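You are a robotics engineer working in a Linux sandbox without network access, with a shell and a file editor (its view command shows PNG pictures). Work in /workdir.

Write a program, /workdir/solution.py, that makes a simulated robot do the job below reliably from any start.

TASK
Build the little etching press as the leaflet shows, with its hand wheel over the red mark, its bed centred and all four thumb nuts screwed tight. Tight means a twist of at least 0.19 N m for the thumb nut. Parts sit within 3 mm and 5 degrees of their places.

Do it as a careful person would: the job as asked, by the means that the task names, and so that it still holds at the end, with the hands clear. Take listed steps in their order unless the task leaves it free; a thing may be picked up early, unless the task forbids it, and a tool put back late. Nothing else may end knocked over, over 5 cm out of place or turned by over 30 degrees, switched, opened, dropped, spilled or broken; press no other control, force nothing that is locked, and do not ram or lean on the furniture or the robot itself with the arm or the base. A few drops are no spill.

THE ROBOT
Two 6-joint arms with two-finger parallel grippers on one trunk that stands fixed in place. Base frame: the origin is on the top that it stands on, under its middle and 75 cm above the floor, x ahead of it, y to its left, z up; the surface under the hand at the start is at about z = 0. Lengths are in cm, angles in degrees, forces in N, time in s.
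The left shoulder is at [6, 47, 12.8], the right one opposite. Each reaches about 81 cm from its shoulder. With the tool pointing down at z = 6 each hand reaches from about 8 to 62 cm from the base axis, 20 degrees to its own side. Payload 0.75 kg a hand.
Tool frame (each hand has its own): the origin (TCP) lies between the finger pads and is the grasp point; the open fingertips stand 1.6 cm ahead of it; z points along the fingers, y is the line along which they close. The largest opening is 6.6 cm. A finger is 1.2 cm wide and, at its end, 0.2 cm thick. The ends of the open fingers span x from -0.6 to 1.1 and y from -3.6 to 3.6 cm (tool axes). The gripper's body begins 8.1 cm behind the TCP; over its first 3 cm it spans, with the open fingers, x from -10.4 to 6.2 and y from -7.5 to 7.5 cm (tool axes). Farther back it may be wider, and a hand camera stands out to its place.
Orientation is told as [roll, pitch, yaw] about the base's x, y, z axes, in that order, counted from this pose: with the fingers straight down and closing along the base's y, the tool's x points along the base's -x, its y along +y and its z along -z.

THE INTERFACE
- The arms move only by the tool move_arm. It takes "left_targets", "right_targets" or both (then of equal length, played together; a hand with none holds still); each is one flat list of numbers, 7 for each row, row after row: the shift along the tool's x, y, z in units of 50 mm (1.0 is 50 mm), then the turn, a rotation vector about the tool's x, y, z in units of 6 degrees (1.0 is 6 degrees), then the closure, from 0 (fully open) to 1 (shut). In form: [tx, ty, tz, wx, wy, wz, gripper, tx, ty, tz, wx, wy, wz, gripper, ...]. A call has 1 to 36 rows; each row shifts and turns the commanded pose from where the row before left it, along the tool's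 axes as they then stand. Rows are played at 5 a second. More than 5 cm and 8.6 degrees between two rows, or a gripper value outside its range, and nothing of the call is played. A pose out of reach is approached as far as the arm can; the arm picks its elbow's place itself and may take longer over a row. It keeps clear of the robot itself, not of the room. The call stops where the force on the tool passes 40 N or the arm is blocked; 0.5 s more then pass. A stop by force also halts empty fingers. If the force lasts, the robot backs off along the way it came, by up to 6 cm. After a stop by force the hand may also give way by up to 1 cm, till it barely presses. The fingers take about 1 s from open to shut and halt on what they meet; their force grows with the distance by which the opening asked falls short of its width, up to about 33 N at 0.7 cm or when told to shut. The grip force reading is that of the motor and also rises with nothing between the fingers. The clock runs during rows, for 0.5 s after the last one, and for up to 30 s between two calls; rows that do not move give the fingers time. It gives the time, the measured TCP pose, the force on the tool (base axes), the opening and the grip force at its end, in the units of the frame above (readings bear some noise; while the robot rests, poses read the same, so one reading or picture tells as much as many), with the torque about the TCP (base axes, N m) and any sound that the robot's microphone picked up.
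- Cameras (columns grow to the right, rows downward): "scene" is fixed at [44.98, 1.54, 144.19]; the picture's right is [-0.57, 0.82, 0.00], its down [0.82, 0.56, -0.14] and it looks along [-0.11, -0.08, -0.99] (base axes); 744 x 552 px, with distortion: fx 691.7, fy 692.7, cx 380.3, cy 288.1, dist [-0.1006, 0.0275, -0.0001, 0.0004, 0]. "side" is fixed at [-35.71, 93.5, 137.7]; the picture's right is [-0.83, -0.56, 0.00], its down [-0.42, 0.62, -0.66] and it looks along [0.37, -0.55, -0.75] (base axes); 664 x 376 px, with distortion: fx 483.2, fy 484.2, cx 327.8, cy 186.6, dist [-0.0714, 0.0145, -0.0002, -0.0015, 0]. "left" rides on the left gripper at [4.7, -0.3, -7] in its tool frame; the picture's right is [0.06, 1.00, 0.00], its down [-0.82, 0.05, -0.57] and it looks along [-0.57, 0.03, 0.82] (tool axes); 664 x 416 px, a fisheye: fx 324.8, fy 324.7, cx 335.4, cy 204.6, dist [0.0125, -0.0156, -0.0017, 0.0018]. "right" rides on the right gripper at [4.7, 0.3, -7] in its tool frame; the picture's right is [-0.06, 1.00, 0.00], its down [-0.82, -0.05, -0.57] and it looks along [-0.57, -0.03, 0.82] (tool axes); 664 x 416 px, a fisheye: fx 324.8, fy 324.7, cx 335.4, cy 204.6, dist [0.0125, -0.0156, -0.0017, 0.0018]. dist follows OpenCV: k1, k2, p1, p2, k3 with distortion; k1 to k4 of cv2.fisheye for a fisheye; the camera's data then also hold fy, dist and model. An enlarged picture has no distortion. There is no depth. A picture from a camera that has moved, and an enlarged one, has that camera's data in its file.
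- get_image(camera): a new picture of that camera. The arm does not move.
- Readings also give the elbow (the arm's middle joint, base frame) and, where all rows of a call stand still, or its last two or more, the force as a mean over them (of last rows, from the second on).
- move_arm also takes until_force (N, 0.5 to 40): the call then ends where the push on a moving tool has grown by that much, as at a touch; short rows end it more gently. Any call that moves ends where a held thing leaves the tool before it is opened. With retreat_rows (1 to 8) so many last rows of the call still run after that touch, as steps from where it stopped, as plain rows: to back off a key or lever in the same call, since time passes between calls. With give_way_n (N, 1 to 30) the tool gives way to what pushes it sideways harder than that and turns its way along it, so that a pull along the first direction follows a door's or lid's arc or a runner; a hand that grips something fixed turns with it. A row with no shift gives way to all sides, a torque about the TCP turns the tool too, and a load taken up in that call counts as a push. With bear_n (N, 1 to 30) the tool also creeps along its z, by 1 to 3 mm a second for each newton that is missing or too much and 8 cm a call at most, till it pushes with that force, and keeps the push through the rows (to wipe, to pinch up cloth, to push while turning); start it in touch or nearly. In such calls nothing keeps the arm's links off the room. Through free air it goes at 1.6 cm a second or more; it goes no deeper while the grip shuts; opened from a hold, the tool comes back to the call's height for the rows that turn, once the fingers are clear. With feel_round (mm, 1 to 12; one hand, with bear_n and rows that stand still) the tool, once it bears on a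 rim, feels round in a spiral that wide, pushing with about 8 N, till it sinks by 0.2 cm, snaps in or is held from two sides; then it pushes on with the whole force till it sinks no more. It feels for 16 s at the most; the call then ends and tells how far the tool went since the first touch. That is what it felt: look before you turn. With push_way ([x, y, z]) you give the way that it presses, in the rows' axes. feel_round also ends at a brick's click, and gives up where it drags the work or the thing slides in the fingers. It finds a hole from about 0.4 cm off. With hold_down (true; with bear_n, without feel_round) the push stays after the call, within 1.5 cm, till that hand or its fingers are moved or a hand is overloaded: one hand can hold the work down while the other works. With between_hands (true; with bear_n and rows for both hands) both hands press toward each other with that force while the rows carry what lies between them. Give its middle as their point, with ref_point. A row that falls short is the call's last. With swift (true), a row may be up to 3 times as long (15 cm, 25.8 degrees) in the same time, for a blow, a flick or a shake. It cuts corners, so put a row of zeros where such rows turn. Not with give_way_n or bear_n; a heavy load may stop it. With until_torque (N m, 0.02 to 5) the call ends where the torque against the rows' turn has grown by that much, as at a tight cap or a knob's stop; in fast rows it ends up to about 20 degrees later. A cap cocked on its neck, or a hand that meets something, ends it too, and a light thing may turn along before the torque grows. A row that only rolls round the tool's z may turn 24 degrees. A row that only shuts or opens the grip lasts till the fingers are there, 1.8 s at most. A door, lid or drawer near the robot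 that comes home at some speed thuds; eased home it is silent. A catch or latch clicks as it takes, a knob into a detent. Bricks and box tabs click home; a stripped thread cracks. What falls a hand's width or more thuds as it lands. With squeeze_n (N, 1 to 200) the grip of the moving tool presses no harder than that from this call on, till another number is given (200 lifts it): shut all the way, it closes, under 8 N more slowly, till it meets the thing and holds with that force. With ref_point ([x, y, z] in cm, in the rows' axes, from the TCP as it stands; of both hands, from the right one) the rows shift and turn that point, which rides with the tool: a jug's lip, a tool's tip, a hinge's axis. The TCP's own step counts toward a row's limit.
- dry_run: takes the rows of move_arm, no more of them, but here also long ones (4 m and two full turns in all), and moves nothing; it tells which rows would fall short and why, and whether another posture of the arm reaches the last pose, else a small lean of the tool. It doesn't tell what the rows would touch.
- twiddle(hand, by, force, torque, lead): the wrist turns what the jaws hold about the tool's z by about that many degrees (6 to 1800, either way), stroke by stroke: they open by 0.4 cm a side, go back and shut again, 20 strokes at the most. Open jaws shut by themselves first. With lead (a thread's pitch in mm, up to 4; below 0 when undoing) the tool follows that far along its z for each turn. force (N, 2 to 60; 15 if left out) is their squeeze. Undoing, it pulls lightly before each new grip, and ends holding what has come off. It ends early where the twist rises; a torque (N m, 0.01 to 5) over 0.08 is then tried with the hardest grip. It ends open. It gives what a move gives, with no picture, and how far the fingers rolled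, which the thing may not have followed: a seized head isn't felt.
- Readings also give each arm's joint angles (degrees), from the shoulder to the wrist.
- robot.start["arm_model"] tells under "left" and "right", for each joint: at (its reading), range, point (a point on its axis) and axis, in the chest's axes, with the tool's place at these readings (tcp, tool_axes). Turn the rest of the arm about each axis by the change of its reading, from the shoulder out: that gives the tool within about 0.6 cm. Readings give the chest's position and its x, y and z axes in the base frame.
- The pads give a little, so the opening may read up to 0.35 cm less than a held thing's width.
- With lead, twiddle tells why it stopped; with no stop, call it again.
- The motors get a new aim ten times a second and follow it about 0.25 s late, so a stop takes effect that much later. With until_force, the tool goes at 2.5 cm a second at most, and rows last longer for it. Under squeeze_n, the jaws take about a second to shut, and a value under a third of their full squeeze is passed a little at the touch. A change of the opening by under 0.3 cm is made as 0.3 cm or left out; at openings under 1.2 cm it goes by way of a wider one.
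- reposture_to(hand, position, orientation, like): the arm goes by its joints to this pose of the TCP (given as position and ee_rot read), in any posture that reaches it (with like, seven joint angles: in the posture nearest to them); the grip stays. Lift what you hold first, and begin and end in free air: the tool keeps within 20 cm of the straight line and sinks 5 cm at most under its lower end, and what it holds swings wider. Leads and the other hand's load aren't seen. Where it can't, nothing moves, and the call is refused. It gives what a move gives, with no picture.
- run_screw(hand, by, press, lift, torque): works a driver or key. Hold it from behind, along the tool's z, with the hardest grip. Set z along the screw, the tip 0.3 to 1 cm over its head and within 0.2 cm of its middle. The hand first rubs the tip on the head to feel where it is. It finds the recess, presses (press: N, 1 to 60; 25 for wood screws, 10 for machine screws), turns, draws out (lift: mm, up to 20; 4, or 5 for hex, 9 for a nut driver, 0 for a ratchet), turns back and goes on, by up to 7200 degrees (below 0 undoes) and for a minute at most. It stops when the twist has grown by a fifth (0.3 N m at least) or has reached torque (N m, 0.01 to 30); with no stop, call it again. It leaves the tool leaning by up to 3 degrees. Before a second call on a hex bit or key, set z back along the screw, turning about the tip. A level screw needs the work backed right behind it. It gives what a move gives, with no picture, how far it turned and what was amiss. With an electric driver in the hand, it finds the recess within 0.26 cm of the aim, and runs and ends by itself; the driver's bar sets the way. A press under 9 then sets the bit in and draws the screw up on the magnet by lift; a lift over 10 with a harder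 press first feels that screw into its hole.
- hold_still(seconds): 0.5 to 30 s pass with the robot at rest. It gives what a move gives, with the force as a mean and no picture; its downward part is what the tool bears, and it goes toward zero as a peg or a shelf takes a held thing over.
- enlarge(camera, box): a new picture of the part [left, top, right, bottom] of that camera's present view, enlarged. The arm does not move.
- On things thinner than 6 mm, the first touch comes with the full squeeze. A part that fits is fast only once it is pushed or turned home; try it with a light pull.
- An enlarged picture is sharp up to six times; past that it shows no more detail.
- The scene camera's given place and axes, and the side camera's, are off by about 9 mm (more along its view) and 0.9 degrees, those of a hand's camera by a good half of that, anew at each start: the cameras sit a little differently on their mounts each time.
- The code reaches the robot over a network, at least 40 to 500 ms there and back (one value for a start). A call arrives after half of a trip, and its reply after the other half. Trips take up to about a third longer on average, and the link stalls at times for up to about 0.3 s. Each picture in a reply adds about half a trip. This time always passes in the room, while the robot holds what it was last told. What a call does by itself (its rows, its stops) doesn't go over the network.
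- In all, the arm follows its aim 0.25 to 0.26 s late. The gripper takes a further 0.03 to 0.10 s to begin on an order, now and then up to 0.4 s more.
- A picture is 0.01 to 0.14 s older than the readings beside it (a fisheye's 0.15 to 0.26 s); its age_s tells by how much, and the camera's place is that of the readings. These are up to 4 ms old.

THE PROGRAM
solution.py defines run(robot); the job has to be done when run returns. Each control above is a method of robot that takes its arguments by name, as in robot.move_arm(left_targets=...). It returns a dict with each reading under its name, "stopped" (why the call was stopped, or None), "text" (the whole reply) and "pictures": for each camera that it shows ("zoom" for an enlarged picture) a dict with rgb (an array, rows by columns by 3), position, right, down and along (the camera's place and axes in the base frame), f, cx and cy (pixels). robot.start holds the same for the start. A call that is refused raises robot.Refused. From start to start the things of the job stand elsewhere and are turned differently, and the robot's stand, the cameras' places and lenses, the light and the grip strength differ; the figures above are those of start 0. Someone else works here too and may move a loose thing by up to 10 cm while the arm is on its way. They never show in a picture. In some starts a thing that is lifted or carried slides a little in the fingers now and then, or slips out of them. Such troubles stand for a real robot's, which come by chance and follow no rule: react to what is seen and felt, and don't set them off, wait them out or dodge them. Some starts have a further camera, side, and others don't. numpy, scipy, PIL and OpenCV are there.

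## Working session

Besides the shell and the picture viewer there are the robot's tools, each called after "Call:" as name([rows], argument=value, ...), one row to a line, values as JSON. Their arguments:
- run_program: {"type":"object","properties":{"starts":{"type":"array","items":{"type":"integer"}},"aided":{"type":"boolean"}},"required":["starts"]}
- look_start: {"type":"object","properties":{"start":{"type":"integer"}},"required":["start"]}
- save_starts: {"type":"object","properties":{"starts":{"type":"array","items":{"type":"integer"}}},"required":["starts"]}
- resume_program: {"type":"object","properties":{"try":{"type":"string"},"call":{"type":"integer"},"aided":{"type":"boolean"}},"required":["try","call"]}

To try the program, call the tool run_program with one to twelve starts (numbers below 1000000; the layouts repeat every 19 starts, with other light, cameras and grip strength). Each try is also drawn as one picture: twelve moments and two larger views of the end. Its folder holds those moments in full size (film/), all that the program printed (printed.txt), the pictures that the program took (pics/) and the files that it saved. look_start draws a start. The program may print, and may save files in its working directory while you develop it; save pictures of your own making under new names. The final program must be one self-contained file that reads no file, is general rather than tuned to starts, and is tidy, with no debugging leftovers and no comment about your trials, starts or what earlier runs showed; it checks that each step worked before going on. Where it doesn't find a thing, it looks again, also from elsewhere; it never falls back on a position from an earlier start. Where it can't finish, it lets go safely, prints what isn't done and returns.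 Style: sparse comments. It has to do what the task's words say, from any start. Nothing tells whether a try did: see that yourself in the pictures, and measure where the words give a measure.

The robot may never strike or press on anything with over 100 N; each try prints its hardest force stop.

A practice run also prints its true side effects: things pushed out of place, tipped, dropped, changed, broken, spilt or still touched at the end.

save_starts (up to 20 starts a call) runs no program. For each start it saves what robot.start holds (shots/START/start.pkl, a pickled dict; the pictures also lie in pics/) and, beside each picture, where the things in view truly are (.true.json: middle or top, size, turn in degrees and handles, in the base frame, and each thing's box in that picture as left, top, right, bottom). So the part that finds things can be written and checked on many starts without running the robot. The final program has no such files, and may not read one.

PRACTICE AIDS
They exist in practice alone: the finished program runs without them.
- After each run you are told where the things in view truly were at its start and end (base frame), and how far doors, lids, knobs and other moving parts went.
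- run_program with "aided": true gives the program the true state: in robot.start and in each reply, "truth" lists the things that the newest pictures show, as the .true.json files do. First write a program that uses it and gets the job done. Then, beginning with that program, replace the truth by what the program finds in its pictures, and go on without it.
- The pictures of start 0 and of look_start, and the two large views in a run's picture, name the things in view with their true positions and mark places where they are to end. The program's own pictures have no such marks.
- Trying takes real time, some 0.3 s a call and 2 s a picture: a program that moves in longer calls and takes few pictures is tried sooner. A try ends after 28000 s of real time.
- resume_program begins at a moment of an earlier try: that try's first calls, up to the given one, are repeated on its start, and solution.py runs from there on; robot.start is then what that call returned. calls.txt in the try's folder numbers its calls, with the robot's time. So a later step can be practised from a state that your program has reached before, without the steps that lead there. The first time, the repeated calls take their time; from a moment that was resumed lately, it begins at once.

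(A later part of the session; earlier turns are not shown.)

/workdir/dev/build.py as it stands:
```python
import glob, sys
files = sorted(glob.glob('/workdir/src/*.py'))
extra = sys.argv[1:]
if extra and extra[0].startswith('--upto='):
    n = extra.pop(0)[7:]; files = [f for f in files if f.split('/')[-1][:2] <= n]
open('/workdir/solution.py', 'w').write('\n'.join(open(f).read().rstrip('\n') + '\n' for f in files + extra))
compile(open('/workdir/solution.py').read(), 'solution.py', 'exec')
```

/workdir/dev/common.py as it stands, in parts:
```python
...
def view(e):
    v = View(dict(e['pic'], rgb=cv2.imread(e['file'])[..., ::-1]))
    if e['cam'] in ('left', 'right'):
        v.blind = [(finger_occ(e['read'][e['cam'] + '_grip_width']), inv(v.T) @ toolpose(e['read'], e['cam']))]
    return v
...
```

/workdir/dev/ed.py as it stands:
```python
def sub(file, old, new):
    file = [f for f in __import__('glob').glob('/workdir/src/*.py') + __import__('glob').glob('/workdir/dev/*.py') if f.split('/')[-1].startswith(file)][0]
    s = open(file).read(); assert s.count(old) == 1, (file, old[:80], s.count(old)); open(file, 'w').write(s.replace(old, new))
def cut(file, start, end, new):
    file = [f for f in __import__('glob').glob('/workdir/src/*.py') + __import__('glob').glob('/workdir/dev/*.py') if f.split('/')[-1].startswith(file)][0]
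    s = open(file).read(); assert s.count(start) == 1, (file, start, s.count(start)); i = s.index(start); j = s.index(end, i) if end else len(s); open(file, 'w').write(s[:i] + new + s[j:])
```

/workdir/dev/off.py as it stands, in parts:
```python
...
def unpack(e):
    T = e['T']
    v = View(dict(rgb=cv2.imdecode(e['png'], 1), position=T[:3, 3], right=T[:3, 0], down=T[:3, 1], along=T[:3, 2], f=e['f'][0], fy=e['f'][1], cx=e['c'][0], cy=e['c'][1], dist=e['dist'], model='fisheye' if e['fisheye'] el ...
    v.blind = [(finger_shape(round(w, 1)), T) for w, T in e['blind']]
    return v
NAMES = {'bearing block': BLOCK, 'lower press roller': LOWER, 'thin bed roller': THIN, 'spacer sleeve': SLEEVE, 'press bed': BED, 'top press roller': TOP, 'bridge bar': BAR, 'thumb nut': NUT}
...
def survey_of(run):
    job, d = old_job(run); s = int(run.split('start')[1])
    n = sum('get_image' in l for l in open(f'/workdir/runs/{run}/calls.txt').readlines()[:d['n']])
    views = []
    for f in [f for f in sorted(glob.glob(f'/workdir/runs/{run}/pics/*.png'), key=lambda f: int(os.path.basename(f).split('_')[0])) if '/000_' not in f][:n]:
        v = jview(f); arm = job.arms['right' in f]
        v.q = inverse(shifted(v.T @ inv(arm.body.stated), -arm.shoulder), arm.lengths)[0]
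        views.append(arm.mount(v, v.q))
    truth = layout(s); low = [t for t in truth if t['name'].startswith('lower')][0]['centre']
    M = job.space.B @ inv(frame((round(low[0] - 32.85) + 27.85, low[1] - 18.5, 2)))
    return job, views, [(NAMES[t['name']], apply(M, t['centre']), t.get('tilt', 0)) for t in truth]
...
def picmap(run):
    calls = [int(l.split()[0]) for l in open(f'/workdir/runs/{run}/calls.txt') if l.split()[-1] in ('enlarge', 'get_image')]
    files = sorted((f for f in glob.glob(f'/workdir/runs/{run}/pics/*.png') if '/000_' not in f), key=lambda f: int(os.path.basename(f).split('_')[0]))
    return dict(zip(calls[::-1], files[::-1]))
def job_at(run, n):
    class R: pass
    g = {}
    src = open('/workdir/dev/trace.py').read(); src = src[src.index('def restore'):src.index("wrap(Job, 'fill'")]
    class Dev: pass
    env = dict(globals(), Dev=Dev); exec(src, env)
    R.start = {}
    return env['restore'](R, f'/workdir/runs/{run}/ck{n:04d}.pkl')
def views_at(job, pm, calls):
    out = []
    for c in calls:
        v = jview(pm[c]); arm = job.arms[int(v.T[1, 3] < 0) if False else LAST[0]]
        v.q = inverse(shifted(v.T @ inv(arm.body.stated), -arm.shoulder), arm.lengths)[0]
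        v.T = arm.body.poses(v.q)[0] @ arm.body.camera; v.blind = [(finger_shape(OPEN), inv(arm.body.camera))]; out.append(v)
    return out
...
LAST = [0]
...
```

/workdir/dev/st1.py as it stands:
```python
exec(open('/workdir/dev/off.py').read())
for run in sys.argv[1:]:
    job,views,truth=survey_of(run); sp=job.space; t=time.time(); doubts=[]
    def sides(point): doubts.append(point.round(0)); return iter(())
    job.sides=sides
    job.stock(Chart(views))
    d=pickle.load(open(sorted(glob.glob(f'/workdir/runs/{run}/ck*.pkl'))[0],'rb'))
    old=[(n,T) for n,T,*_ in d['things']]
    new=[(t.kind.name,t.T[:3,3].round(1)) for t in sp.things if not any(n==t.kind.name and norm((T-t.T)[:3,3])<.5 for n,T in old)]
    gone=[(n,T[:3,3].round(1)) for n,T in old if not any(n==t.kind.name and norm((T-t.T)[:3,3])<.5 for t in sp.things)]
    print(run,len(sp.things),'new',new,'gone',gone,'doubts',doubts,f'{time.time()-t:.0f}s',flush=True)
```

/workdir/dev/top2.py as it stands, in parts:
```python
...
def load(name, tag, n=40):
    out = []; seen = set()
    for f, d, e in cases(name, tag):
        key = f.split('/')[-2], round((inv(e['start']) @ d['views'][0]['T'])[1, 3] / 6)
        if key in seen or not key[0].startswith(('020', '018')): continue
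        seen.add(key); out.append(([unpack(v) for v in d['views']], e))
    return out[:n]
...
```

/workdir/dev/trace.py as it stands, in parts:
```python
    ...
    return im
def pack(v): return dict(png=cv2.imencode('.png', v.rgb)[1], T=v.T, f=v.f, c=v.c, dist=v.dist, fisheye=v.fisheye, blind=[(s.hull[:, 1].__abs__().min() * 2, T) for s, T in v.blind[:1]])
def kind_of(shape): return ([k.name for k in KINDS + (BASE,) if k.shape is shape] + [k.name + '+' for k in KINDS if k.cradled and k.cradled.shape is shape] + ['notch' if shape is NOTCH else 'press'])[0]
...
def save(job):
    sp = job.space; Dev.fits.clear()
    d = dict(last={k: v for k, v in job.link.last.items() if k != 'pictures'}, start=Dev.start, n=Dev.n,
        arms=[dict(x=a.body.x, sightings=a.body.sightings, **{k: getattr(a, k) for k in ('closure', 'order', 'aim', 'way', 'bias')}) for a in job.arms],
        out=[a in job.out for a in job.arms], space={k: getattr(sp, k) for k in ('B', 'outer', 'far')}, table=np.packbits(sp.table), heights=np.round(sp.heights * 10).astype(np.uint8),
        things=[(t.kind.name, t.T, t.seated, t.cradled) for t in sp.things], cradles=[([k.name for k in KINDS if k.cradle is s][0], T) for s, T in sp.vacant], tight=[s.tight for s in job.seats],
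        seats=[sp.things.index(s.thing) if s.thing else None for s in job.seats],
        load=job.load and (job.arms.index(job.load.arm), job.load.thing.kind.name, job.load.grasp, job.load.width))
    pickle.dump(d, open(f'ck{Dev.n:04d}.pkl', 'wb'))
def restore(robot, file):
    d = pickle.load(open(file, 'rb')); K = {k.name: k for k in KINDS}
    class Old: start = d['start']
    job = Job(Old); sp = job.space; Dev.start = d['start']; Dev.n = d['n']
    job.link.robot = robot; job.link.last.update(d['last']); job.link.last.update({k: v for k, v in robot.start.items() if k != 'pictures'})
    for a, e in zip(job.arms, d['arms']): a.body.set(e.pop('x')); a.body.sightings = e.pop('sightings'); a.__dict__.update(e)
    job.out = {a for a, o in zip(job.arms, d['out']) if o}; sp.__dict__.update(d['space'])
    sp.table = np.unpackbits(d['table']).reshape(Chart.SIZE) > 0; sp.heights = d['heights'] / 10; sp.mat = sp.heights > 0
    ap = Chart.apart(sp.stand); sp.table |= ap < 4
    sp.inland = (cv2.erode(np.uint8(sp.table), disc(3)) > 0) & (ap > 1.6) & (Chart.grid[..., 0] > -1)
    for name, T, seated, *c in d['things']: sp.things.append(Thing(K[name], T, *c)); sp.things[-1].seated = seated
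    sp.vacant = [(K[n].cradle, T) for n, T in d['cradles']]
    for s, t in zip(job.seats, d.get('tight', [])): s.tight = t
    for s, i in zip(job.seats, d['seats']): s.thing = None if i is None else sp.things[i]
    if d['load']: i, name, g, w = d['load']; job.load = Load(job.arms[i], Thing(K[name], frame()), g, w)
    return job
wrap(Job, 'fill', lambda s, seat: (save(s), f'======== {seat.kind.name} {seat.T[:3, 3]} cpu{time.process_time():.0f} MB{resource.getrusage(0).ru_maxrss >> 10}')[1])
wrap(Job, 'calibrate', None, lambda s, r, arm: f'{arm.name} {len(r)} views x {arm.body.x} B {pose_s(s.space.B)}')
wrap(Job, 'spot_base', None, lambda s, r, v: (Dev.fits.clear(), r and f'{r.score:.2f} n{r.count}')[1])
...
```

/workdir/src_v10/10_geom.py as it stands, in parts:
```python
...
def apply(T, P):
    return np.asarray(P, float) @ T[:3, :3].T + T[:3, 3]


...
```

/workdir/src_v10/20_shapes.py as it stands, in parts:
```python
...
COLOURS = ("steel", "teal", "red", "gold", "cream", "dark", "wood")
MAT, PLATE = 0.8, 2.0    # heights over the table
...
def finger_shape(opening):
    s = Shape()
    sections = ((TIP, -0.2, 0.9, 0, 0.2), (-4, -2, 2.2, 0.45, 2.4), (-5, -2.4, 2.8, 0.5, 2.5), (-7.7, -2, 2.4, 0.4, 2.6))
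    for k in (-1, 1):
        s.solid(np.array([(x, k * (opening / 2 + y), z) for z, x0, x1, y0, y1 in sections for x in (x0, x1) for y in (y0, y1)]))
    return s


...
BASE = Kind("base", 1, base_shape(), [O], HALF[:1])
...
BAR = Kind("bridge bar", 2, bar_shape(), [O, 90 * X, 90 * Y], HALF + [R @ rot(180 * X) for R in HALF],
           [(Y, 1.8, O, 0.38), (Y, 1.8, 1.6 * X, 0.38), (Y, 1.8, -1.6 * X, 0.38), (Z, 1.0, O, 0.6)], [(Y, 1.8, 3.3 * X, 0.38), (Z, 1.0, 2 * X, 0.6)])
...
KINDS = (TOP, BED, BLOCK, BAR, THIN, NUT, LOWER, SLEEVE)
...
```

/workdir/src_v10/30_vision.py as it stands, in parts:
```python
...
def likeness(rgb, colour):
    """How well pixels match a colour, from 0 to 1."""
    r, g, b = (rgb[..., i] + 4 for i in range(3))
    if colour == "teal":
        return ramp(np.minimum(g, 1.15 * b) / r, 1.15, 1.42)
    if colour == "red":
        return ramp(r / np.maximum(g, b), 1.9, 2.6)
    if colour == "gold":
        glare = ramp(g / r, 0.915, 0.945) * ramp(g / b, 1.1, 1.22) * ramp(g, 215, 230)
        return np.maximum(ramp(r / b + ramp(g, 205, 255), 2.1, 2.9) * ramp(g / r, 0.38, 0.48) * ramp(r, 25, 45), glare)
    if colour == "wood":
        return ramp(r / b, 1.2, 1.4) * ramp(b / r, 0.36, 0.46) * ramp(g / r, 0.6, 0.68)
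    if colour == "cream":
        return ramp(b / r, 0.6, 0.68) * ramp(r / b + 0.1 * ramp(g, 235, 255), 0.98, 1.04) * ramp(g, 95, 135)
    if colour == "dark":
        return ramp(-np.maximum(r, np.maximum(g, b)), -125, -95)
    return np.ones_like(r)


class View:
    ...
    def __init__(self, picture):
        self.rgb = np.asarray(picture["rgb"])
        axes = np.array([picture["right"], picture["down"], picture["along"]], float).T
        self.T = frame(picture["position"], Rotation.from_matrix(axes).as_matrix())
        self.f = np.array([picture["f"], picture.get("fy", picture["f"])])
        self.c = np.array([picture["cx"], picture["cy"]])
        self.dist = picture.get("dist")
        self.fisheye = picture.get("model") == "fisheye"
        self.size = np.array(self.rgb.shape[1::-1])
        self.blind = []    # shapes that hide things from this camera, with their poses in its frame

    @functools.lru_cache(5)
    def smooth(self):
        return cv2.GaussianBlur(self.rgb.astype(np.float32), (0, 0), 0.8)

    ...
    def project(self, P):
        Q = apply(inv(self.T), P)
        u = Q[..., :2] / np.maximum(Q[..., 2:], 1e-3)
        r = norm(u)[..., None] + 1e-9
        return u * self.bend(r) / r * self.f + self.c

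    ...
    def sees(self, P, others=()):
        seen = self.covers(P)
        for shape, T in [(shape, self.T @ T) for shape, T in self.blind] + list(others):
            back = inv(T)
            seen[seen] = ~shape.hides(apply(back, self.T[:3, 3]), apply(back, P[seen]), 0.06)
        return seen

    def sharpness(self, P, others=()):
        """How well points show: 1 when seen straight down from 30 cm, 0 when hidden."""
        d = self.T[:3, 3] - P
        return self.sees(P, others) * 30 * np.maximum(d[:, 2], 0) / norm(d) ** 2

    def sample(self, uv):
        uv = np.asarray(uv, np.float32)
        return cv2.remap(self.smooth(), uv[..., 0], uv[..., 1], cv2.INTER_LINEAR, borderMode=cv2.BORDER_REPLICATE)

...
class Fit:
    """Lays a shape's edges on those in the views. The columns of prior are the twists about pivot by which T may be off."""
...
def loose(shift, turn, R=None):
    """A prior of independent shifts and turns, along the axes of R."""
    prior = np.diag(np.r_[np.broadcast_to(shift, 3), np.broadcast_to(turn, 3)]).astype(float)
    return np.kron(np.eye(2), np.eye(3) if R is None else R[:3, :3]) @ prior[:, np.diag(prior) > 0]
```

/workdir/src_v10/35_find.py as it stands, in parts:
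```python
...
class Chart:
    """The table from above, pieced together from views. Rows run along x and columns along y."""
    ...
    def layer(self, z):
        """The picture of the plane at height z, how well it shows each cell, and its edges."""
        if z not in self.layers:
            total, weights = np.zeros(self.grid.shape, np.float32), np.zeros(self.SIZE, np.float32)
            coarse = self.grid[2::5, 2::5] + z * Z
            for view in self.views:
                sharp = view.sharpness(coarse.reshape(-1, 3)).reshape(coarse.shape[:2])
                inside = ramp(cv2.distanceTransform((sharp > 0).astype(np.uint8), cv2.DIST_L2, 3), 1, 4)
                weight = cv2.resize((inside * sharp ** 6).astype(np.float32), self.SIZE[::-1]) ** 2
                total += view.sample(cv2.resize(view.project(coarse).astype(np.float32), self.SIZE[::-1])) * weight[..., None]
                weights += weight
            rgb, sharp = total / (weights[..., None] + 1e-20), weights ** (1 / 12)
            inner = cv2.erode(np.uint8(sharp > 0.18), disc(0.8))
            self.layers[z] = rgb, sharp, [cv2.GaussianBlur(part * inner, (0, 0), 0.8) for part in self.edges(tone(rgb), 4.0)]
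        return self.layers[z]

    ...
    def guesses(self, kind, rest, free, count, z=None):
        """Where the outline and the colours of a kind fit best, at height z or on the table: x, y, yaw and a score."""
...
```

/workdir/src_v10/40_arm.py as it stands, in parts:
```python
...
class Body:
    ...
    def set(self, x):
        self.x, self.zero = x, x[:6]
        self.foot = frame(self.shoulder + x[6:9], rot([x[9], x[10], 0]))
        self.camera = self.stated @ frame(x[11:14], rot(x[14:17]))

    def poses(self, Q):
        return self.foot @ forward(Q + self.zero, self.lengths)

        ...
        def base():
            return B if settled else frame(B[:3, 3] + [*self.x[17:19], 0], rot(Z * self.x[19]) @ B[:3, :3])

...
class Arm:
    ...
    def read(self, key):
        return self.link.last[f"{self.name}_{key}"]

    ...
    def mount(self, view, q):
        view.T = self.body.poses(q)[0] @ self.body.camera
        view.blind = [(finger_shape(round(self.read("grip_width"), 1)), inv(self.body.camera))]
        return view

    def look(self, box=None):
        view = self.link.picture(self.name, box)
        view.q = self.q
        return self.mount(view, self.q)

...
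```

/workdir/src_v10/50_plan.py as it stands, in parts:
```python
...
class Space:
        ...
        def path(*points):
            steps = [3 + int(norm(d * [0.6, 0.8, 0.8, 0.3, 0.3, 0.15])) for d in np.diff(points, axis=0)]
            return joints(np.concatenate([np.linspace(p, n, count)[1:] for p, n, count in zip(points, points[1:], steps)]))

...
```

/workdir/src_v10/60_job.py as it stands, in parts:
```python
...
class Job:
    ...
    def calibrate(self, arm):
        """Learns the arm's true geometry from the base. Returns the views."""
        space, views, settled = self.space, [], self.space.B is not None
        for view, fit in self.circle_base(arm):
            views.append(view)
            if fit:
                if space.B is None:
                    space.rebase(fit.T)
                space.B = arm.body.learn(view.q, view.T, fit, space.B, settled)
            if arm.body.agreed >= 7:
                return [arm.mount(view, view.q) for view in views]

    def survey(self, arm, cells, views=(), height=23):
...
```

```bash
cd /workdir && cat > dev/col3.py <<'E'
exec(open('/workdir/dev/off.py').read())
run='028_start168'; pm=picmap(run); job=job_at(run,710); sp=job.space
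LAST[0]=0
calls=[c for c in pm if 710<c<=739]; views=views_at(job,pm,sorted(calls))
for v in views:
    P=np.array([[27.07+x,26.52,1.8] for x in (-1.5,0,1.5)]+[[27,31,.8]])
    if v.sharpness(P).min()>.3: c=v.sample(v.project(P)[None])[0]; print(v.sharpness(P)[0].round(2),c.round().tolist(),likeness(c,'cream'))
ch=Chart(views); print(ch.guesses(BAR,BAR.rests[0],sp.inland&ch.clear,3))
D={**pickle.load(open('/tmp/c1.pkl','rb'))}[run]
for k,v in D.items(): print(k,np.median(v,0))
E
python3 dev/col3.py
```

```text
0.97 [[233.0, 234.0, 226.0], [230.0, 232.0, 224.0], [231.0, 233.0, 224.0], [145.0, 160.0, 170.0]] [1.   0.85 1.   0.  ]
0.54 [[202.0, 202.0, 195.0], [201.0, 203.0, 196.0], [201.0, 202.0, 195.0], [126.0, 138.0, 145.0]] [0.88 0.8  0.81 0.  ]
0.71 [[223.0, 224.0, 215.0], [223.0, 225.0, 216.0], [223.0, 224.0, 215.0], [139.0, 153.0, 162.0]] [0.94 0.87 0.92 0.  ]
0.72 [[214.0, 215.0, 207.0], [215.0, 217.0, 208.0], [213.0, 214.0, 207.0], [136.0, 150.0, 159.0]] [0.85 0.86 0.87 0.  ]
[(np.float64(20.400000000000002), np.float64(-4.0), np.float64(90.0), np.float64(0.494165301322937)), (np.float64(26.64), np.float64(-7.359999999999999), np.float64(0.0), np.float64(0.479257732629776)), (np.float64(17.68), np.float64(46.56), np.float64(90.0), np.float64(0.47537338733673096))]
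('right', 'mat') [129.09 137.89 141.01]
('right', 'table') [222.5  198.29 157.1 ]
('right', 'plate') [73.79 75.42 77.08]
('right', 'mark') [197.87  62.63  58.18]
('right', 'bed') [211.53 206.22 184.98]
('right', 'block') [ 67.99 134.86 138.49]
('right', 'nut') [144.89 111.75  36.2 ]
('left', 'mat') [107.45 118.97 126.68]
('left', 'table') [192.35 174.91 141.94]
('left', 'plate') [49.56 52.74 55.98]
('left', 'mark') [160.26  43.49  40.79]
('left', 'bed') [195.79 195.8  180.09]
('left', 'block') [ 53.46 118.35 125.75]
('left', 'nut') [139.88 109.62  38.22]
('left', 'bar') [218.41 219.51 211.68]
```

```bash
cd /workdir && grep -n "class Arm" -A22 src/40_arm.py && grep -n "likeness(" src/*.py | cut -c1-170
```

```text
99:class Arm:
100-    """One arm: its rows, the sag and friction of its joints, and its camera."""
101-
102-    def __init__(self, link, name):
103-        self.link, self.name = link, name
104-        model = link.last["arm_model"][name]
105-        points = np.array(model["point"])
106-        self.shoulder = points[1] + link.last["chest position"]
107-        self.side = np.sign(self.shoulder[1])
108-        self.lengths = norm(np.diff([points[1], points[3], points[5], model["tcp"]], axis=0))
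109-        self.lens = View(link.last["pictures"][name])
110-        self.body = Body(self.shoulder, self.lengths, inv(self.reading) @ self.lens.T)
111-        real = [0, 1, 3, 4, 5, 6]
112-        self.limits = np.array(model["range"])[real].T + (self.q - np.array(model["at"])[real]) * [0, 1, 1, 0, 1, 0]
113-        self.closure = 0.0
114-        self.order = self.aim = None
115-        self.way, self.bias = np.zeros(6), np.zeros(6)
116-
117-    def read(self, key):
118-        return self.link.last[f"{self.name}_{key}"]
119-
120-    @property
121-    def reading(self):
src/30_vision.py:19:def likeness(rgb, colour):
src/30_vision.py:106:        weight *= 25 + 230 * cv2.dilate(likeness(self.smooth(), colour), np.ones((5, 5)))
src/30_vision.py:165:            match[self.colour == colour] = likeness(rgb[self.colour == colour], COLOURS[colour])
src/35_find.py:11:        return likeness(rgb, colour)
src/35_find.py:14:    return ramp(relief, 0.1, 0.4) * (1 - 0.6 * np.max([likeness(rgb, other) for other in ("wood", "teal", "red", "gold")], 0))
```

```bash
cd /workdir && python3 - <<'E'
exec(open('dev/ed.py').read())
sub('30',"        self.blind = []    # shapes that hide things from this camera, with their poses in its frame\n",
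"        self.blind = []    # shapes that hide things from this camera, with their poses in its frame\n        self.gain = np.ones(3, np.float32)    # takes out the camera's colour cast\n")
sub('30',"    r, g, b = (rgb[..., i] + 4 for i in range(3))\n","    r, g, b = (np.minimum(rgb[..., i], 255) + 4 for i in range(3))\n")
sub('30',"likeness(self.smooth(), colour), np.ones","likeness(self.smooth() * self.gain, colour), np.ones")
sub('30',"likeness(rgb[self.colour == colour], COLOURS[colour])","likeness(rgb[self.colour == colour] * self.view.gain, COLOURS[colour])")
sub('35',"total += view.sample(cv2.resize(view.project(coarse).astype(np.float32), self.SIZE[::-1])) * weight[..., None]",
"rgb = view.sample(cv2.resize(view.project(coarse).astype(np.float32), self.SIZE[::-1]))\n                total += np.minimum(rgb * view.gain, 255) * weight[..., None]")
sub('40',"        view.T = self.body.poses(q)[0] @ self.body.camera\n","        view.T, view.gain = self.body.poses(q)[0] @ self.body.camera, self.lens.gain\n")
sub('40',"    def look(self, box=None):\n",'''    def balance(self, views, grey):
        """Learns the camera's colour cast from points on the grey mat."""
        rgb = np.concatenate([view.sample(view.project(grey)[None])[0][view.sees(grey)] for view in views]) + 4
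        gain = [1, 1.03, 1] / np.median(rgb / rgb[:, 1:2], 0)
        self.lens.gain = np.float32(gain / gain.min())

    def look(self, box=None):
''')
sub('60',"            if arm.body.agreed >= 7:\n","            if arm.body.agreed >= 7:\n                arm.balance(views[-4:], apply(space.B, np.array([(x, y, MAT - PLATE) for x in range(-8, 9) for y in (-9.3, 9.3)])))\n")
sub('60','''"""Learns the arm's true geometry from the base. Returns the views."""''','''"""Learns the arm's true geometry from the base, and its camera's colour cast. Returns the views."""''')
sub('trace',"arms=[dict(x=a.body.x, sightings=a.body.sightings,","arms=[dict(x=a.body.x, gain=a.lens.gain, sightings=a.body.sightings,")
sub('trace',"a.body.set(e.pop('x'));","a.body.set(e.pop('x')); a.lens.gain = e.pop('gain', a.lens.gain);")
sub('trace',"views x {arm.body.x} B","views gain {arm.lens.gain} x {arm.body.x} B")
sub('trace',"f=v.f, c=v.c, dist=v.dist,","f=v.f, c=v.c, gain=v.gain, dist=v.dist,")
sub('off',"    v.blind = [(finger_shape(round(w, 1)), T) for w, T in e['blind']]\n","    v.blind = [(finger_shape(round(w, 1)), T) for w, T in e['blind']]; v.gain = e.get('gain', v.gain)\n")
sub('off',"v.T = arm.body.poses(v.q)[0] @ arm.body.camera; v.blind","v.T = arm.body.poses(v.q)[0] @ arm.body.camera; v.gain = arm.lens.gain; v.blind")
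sub('off',"        views.append(arm.mount(v, v.q))\n","        v.arm = arm\n        if np.isfinite(v.q).all(): views.append(arm.mount(v, v.q))\n")
E
cat > dev/wb1.py <<'E'
exec(open('/workdir/dev/off.py').read())
K={k.name:k for k in KINDS+(BASE,)}
for run in sys.argv[1:]:
    job,views,truth=survey_of(run); sp=job.space
    grey=apply(sp.B, np.array([(x, y, MAT - PLATE) for x in range(-8, 9) for y in (-9.3, 9.3)]))
    for a in job.arms: a.balance([v for v in views if v.arm is a][3:7],grey)
    print(run,[a.lens.gain for a in job.arms],flush=True)
    pm=picmap(run); res={}
    for f in sorted(glob.glob(f'/workdir/runs/{run}/v*.pkl')):
        n=int(os.path.basename(f)[1:5])
        if 'measure' in f and n%5 or n not in pm and n-1 not in pm: continue
        d=pickle.load(open(f,'rb')); arm=job.arms['right' in pm[n-1]]
        if len(d['views'])>2: continue
        for e in d['fits']:
            if e['kind'] in K and e['score']>.4:
                s=[]
                for g in (np.ones(3,np.float32),arm.lens.gain):
                    vs=[unpack(v) for v in d['views']]
                    for v in vs: v.gain=g
                    s.append(Fit(vs,K[e['kind']].shape,e['T'],loose(.03,.1),others=[(K[n].shape,T) for n,T in e['others']],search=False).score)
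                res.setdefault(e['kind'],[]).append(s)
    print('   ',' | '.join(f'{k[:8]} {np.mean(v,0)[0]:.2f}>{np.mean(v,0)[1]:.2f} ({np.diff(v).min():+.2f})' for k,v in res.items()),flush=True)
E
python3 - <<'E'
import pickle,numpy as np
D={**pickle.load(open('/tmp/c1.pkl','rb')),**pickle.load(open('/tmp/c2.pkl','rb'))}
r=sorted((float(np.median((v[:,0]+4)/(v[:,2]+4))),run,cam,int(np.median(v[:,1]))) for run,res in D.items() for (cam,k),v in res.items() if k=='mat')
print(r[:6]); print(r[-6:]); print(sorted(r,key=lambda x:-x[3])[:5])
E
```

```text
[(0.8590324521064758, '028_start168', 'left', 118), (0.860430121421814, '023_start81', 'right', 127), (0.8727102875709534, '022_start72', 'right', 130), (0.8736568093299866, '028_start156', 'left', 140), (0.873662531375885, '028_start167', 'right', 146), (0.880123496055603, '022_start69', 'left', 129)]
[(1.102839469909668, '025_start109', 'left', 118), (1.1240166425704956, '026_start120', 'left', 142), (1.1334470510482788, '028_start163', 'left', 115), (1.1608633995056152, '018_start4', 'left', 117), (1.1792166233062744, '021_start52', 'right', 132), (1.2141364812850952, '028_start163', 'right', 116)]
[(0.9648075699806213, '022_start73', 'right', 171), (1.0254181623458862, '018_start2', 'left', 169), (1.0362999439239502, '018_start6', 'left', 168), (0.9911949634552002, '018_start6', 'right', 164), (0.9816963076591492, '021_start43', 'right', 163)]
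```

```bash
cd /workdir && export OMP_NUM_THREADS=1 OPENBLAS_NUM_THREADS=1; (timeout 570 python3 dev/wb1.py 028_start168 023_start81 028_start156 022_start73 > /tmp/a.txt 2>&1 &  timeout 570 python3 dev/wb1.py 028_start163 021_start52 026_start120 025_start109 > /tmp/b.txt 2>&1; wait); cat /tmp/a.txt /tmp/b.txt | cut -c1-330
```

```text
028_start168 [array([1.16, 1.09, 1.  ], dtype=float32), array([1.09, 1.05, 1.  ], dtype=float32)]
    bridge b 0.71>0.72 (-0.00) | bearing  0.67>0.67 (-0.02) | base 0.68>0.67 (-0.03) | lower ro 0.64>0.64 (+0.00) | thin rol 0.58>0.62 (+0.00) | sleeve 0.67>0.67 (+0.00) | bed 0.90>0.90 (+0.00) | top roll 0.69>0.70 (+0.00) | thumb nu 0.63>0.65 (+0.00)
023_start81 [array([1.11, 1.06, 1.  ], dtype=float32), array([1.16, 1.09, 1.  ], dtype=float32)]
    top roll 0.71>0.71 (+0.00) | bearing  0.71>0.71 (-0.02) | base 0.76>0.76 (-0.04) | lower ro 0.65>0.65 (+0.00) | thin rol 0.64>0.66 (-0.00) | sleeve 0.70>0.70 (+0.00) | bed 0.92>0.91 (-0.01) | bridge b 0.79>0.79 (-0.01) | thumb nu 0.61>0.65 (-0.00)
028_start156 [array([1.14, 1.06, 1.  ], dtype=float32), array([1.  , 1.01, 1.  ], dtype=float32)]
    bearing  0.70>0.69 (-0.02) | base 0.68>0.68 (-0.01) | lower ro 0.62>0.62 (+0.00) | thin rol 0.61>0.63 (-0.00) | sleeve 0.69>0.69 (+0.00) | bed 0.89>0.89 (+0.00) | top roll 0.76>0.76 (-0.00) | bridge b 0.82>0.82 (-0.00) | thumb nu 0.68>0.68 (-0.00)
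022_start73 [array([1.02, 1.  , 1.01], dtype=float32), array([1.04, 1.01, 1.  ], dtype=float32)]
    bearing  0.66>0.66 (-0.01) | base 0.65>0.66 (-0.00) | lower ro 0.60>0.60 (+0.00) | thin rol 0.57>0.57 (-0.00)
028_start163 [array([1.  , 1.1 , 1.14], dtype=float32), array([1.  , 1.13, 1.21], dtype=float32)]
    bearing  0.68>0.70 (+0.00) | base 0.72>0.71 (-0.03) | lower ro 0.59>0.59 (+0.00) | thin rol 0.68>0.67 (-0.04) | sleeve 0.67>0.67 (+0.00) | bed 0.85>0.89 (+0.00)
021_start52 [array([1., 1., 1.], dtype=float32), array([1.  , 1.1 , 1.19], dtype=float32)]
    bearing  0.75>0.75 (-0.00) | base 0.76>0.75 (-0.02) | lower ro 0.68>0.68 (+0.00) | thin rol 0.67>0.67 (-0.02) | sleeve 0.69>0.69 (+0.00) | bed 0.89>0.90 (+0.00) | top roll 0.68>0.68 (-0.00) | bridge b 0.80>0.80 (-0.00) | thumb nu 0.69>0.66 (-0.09)
026_start120 [array([1.  , 1.09, 1.13], dtype=float32), array([1.  , 1.03, 1.05], dtype=float32)]
    sleeve 0.63>0.63 (+0.00) | bearing  0.69>0.70 (+0.00) | base 0.70>0.70 (-0.03) | lower ro 0.54>0.54 (+0.00) | thin rol 0.63>0.62 (-0.03) | bed 0.83>0.83 (+0.00) | top roll 0.64>0.64 (-0.00) | bridge b 0.75>0.76 (-0.00) | thumb nu 0.67>0.65 (-0.04)
025_start109 [array([1.  , 1.05, 1.1 ], dtype=float32), array([1.  , 1.04, 1.1 ], dtype=float32)]
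    bearing  0.70>0.71 (-0.00) | base 0.71>0.71 (-0.04) | lower ro 0.68>0.68 (+0.00) | thin rol 0.67>0.66 (-0.03) | sleeve 0.72>0.72 (+0.00) | bed 0.89>0.89 (+0.00) | top roll 0.70>0.70 (-0.00) | bridge b 0.80>0.80 (-0.00) | thumb nu 0.67>0.66 (-0.04)
```

```bash
cd /workdir && python3 - <<'E'
exec(open('dev/ed.py').read())
sub('st1',"    job.sides=sides\n","""    job.sides=sides
    if os.environ.get('WB','1')=='1':
        grey=apply(sp.B, np.array([(x, y, MAT - PLATE) for x in range(-8, 9) for y in (-9.3, 9.3)]))
        for a in job.arms: a.balance([v for v in views if v.arm is a][3:7],grey)
        for v in views: v.gain=v.arm.lens.gain
""")
sub('st1',"    print(run,len(sp.things),'new',new,'gone',gone,'doubts',doubts,f'{time.time()-t:.0f}s',flush=True)","    print(run,len(sp.things),'new',[(n,p.tolist()) for n,p in new],'gone',[(n[:8],p[:2].round().tolist()) for n,p in gone],'doubts',len(doubts),f'{time.time()-t:.0f}s',flush=True)")
E
export OMP_NUM_THREADS=1 OPENBLAS_NUM_THREADS=1; R="028_start168 028_start163 023_start81 021_start52 021_start43 028_start156 022_start73 028_start167"; (WB=1 timeout 575 python3 dev/st1.py $R > /tmp/a.txt 2>&1 &  WB=0 timeout 575 python3 dev/st1.py $R > /tmp/b.txt 2>&1; wait); cat /tmp/a.txt; echo; cat /tmp/b.txt | cut -c1-330
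```

```text
028_start168 19 new [('bridge bar', [27.0, 26.4, 1.5])] gone [] doubts 0 69s
028_start163 17 new [('bearing block', [50.4, 4.6, 2.3])] gone [('top roll', [40.0, -36.0]), ('thumb nu', [34.0, -51.0])] doubts 3 93s
023_start81 15 new [] gone [('bearing ', [20.0, 2.0]), ('thumb nu', [35.0, -47.0]), ('sleeve', [26.0, -43.0]), ('sleeve', [20.0, -32.0])] doubts 6 94s
021_start52 19 new [] gone [] doubts 0 57s
021_start43 16 new [] gone [('thumb nu', [50.0, -31.0]), ('lower ro', [40.0, 10.0])] doubts 3 97s
028_start156 18 new [] gone [('thumb nu', [18.0, -7.0])] doubts 1 85s

028_start168 17 new [] gone [('lower ro', [38.0, 12.0])] doubts 6 121s
028_start163 17 new [('bearing block', [50.4, 4.6, 2.3])] gone [('top roll', [40.0, -36.0]), ('thumb nu', [34.0, -51.0])] doubts 3 91s
023_start81 15 new [] gone [('bearing ', [20.0, 2.0]), ('thumb nu', [35.0, -47.0]), ('sleeve', [26.0, -43.0]), ('sleeve', [20.0, -32.0])] doubts 7 87s
021_start52 19 new [] gone [] doubts 0 64s
021_start43 15 new [] gone [('bearing ', [21.0, 14.0]), ('thumb nu', [50.0, -31.0]), ('lower ro', [40.0, 10.0])] doubts 5 109s
028_start156 18 new [] gone [('thumb nu', [18.0, -7.0])] doubts 1 79s
```

```bash
cd /workdir && python3 dev/build.py dev/trace.py; rm -rf src_v10; cp -r src src_v10; python3 -c "import ast;ast.parse(open('solution.py').read())"
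```

```text
(no output)
```

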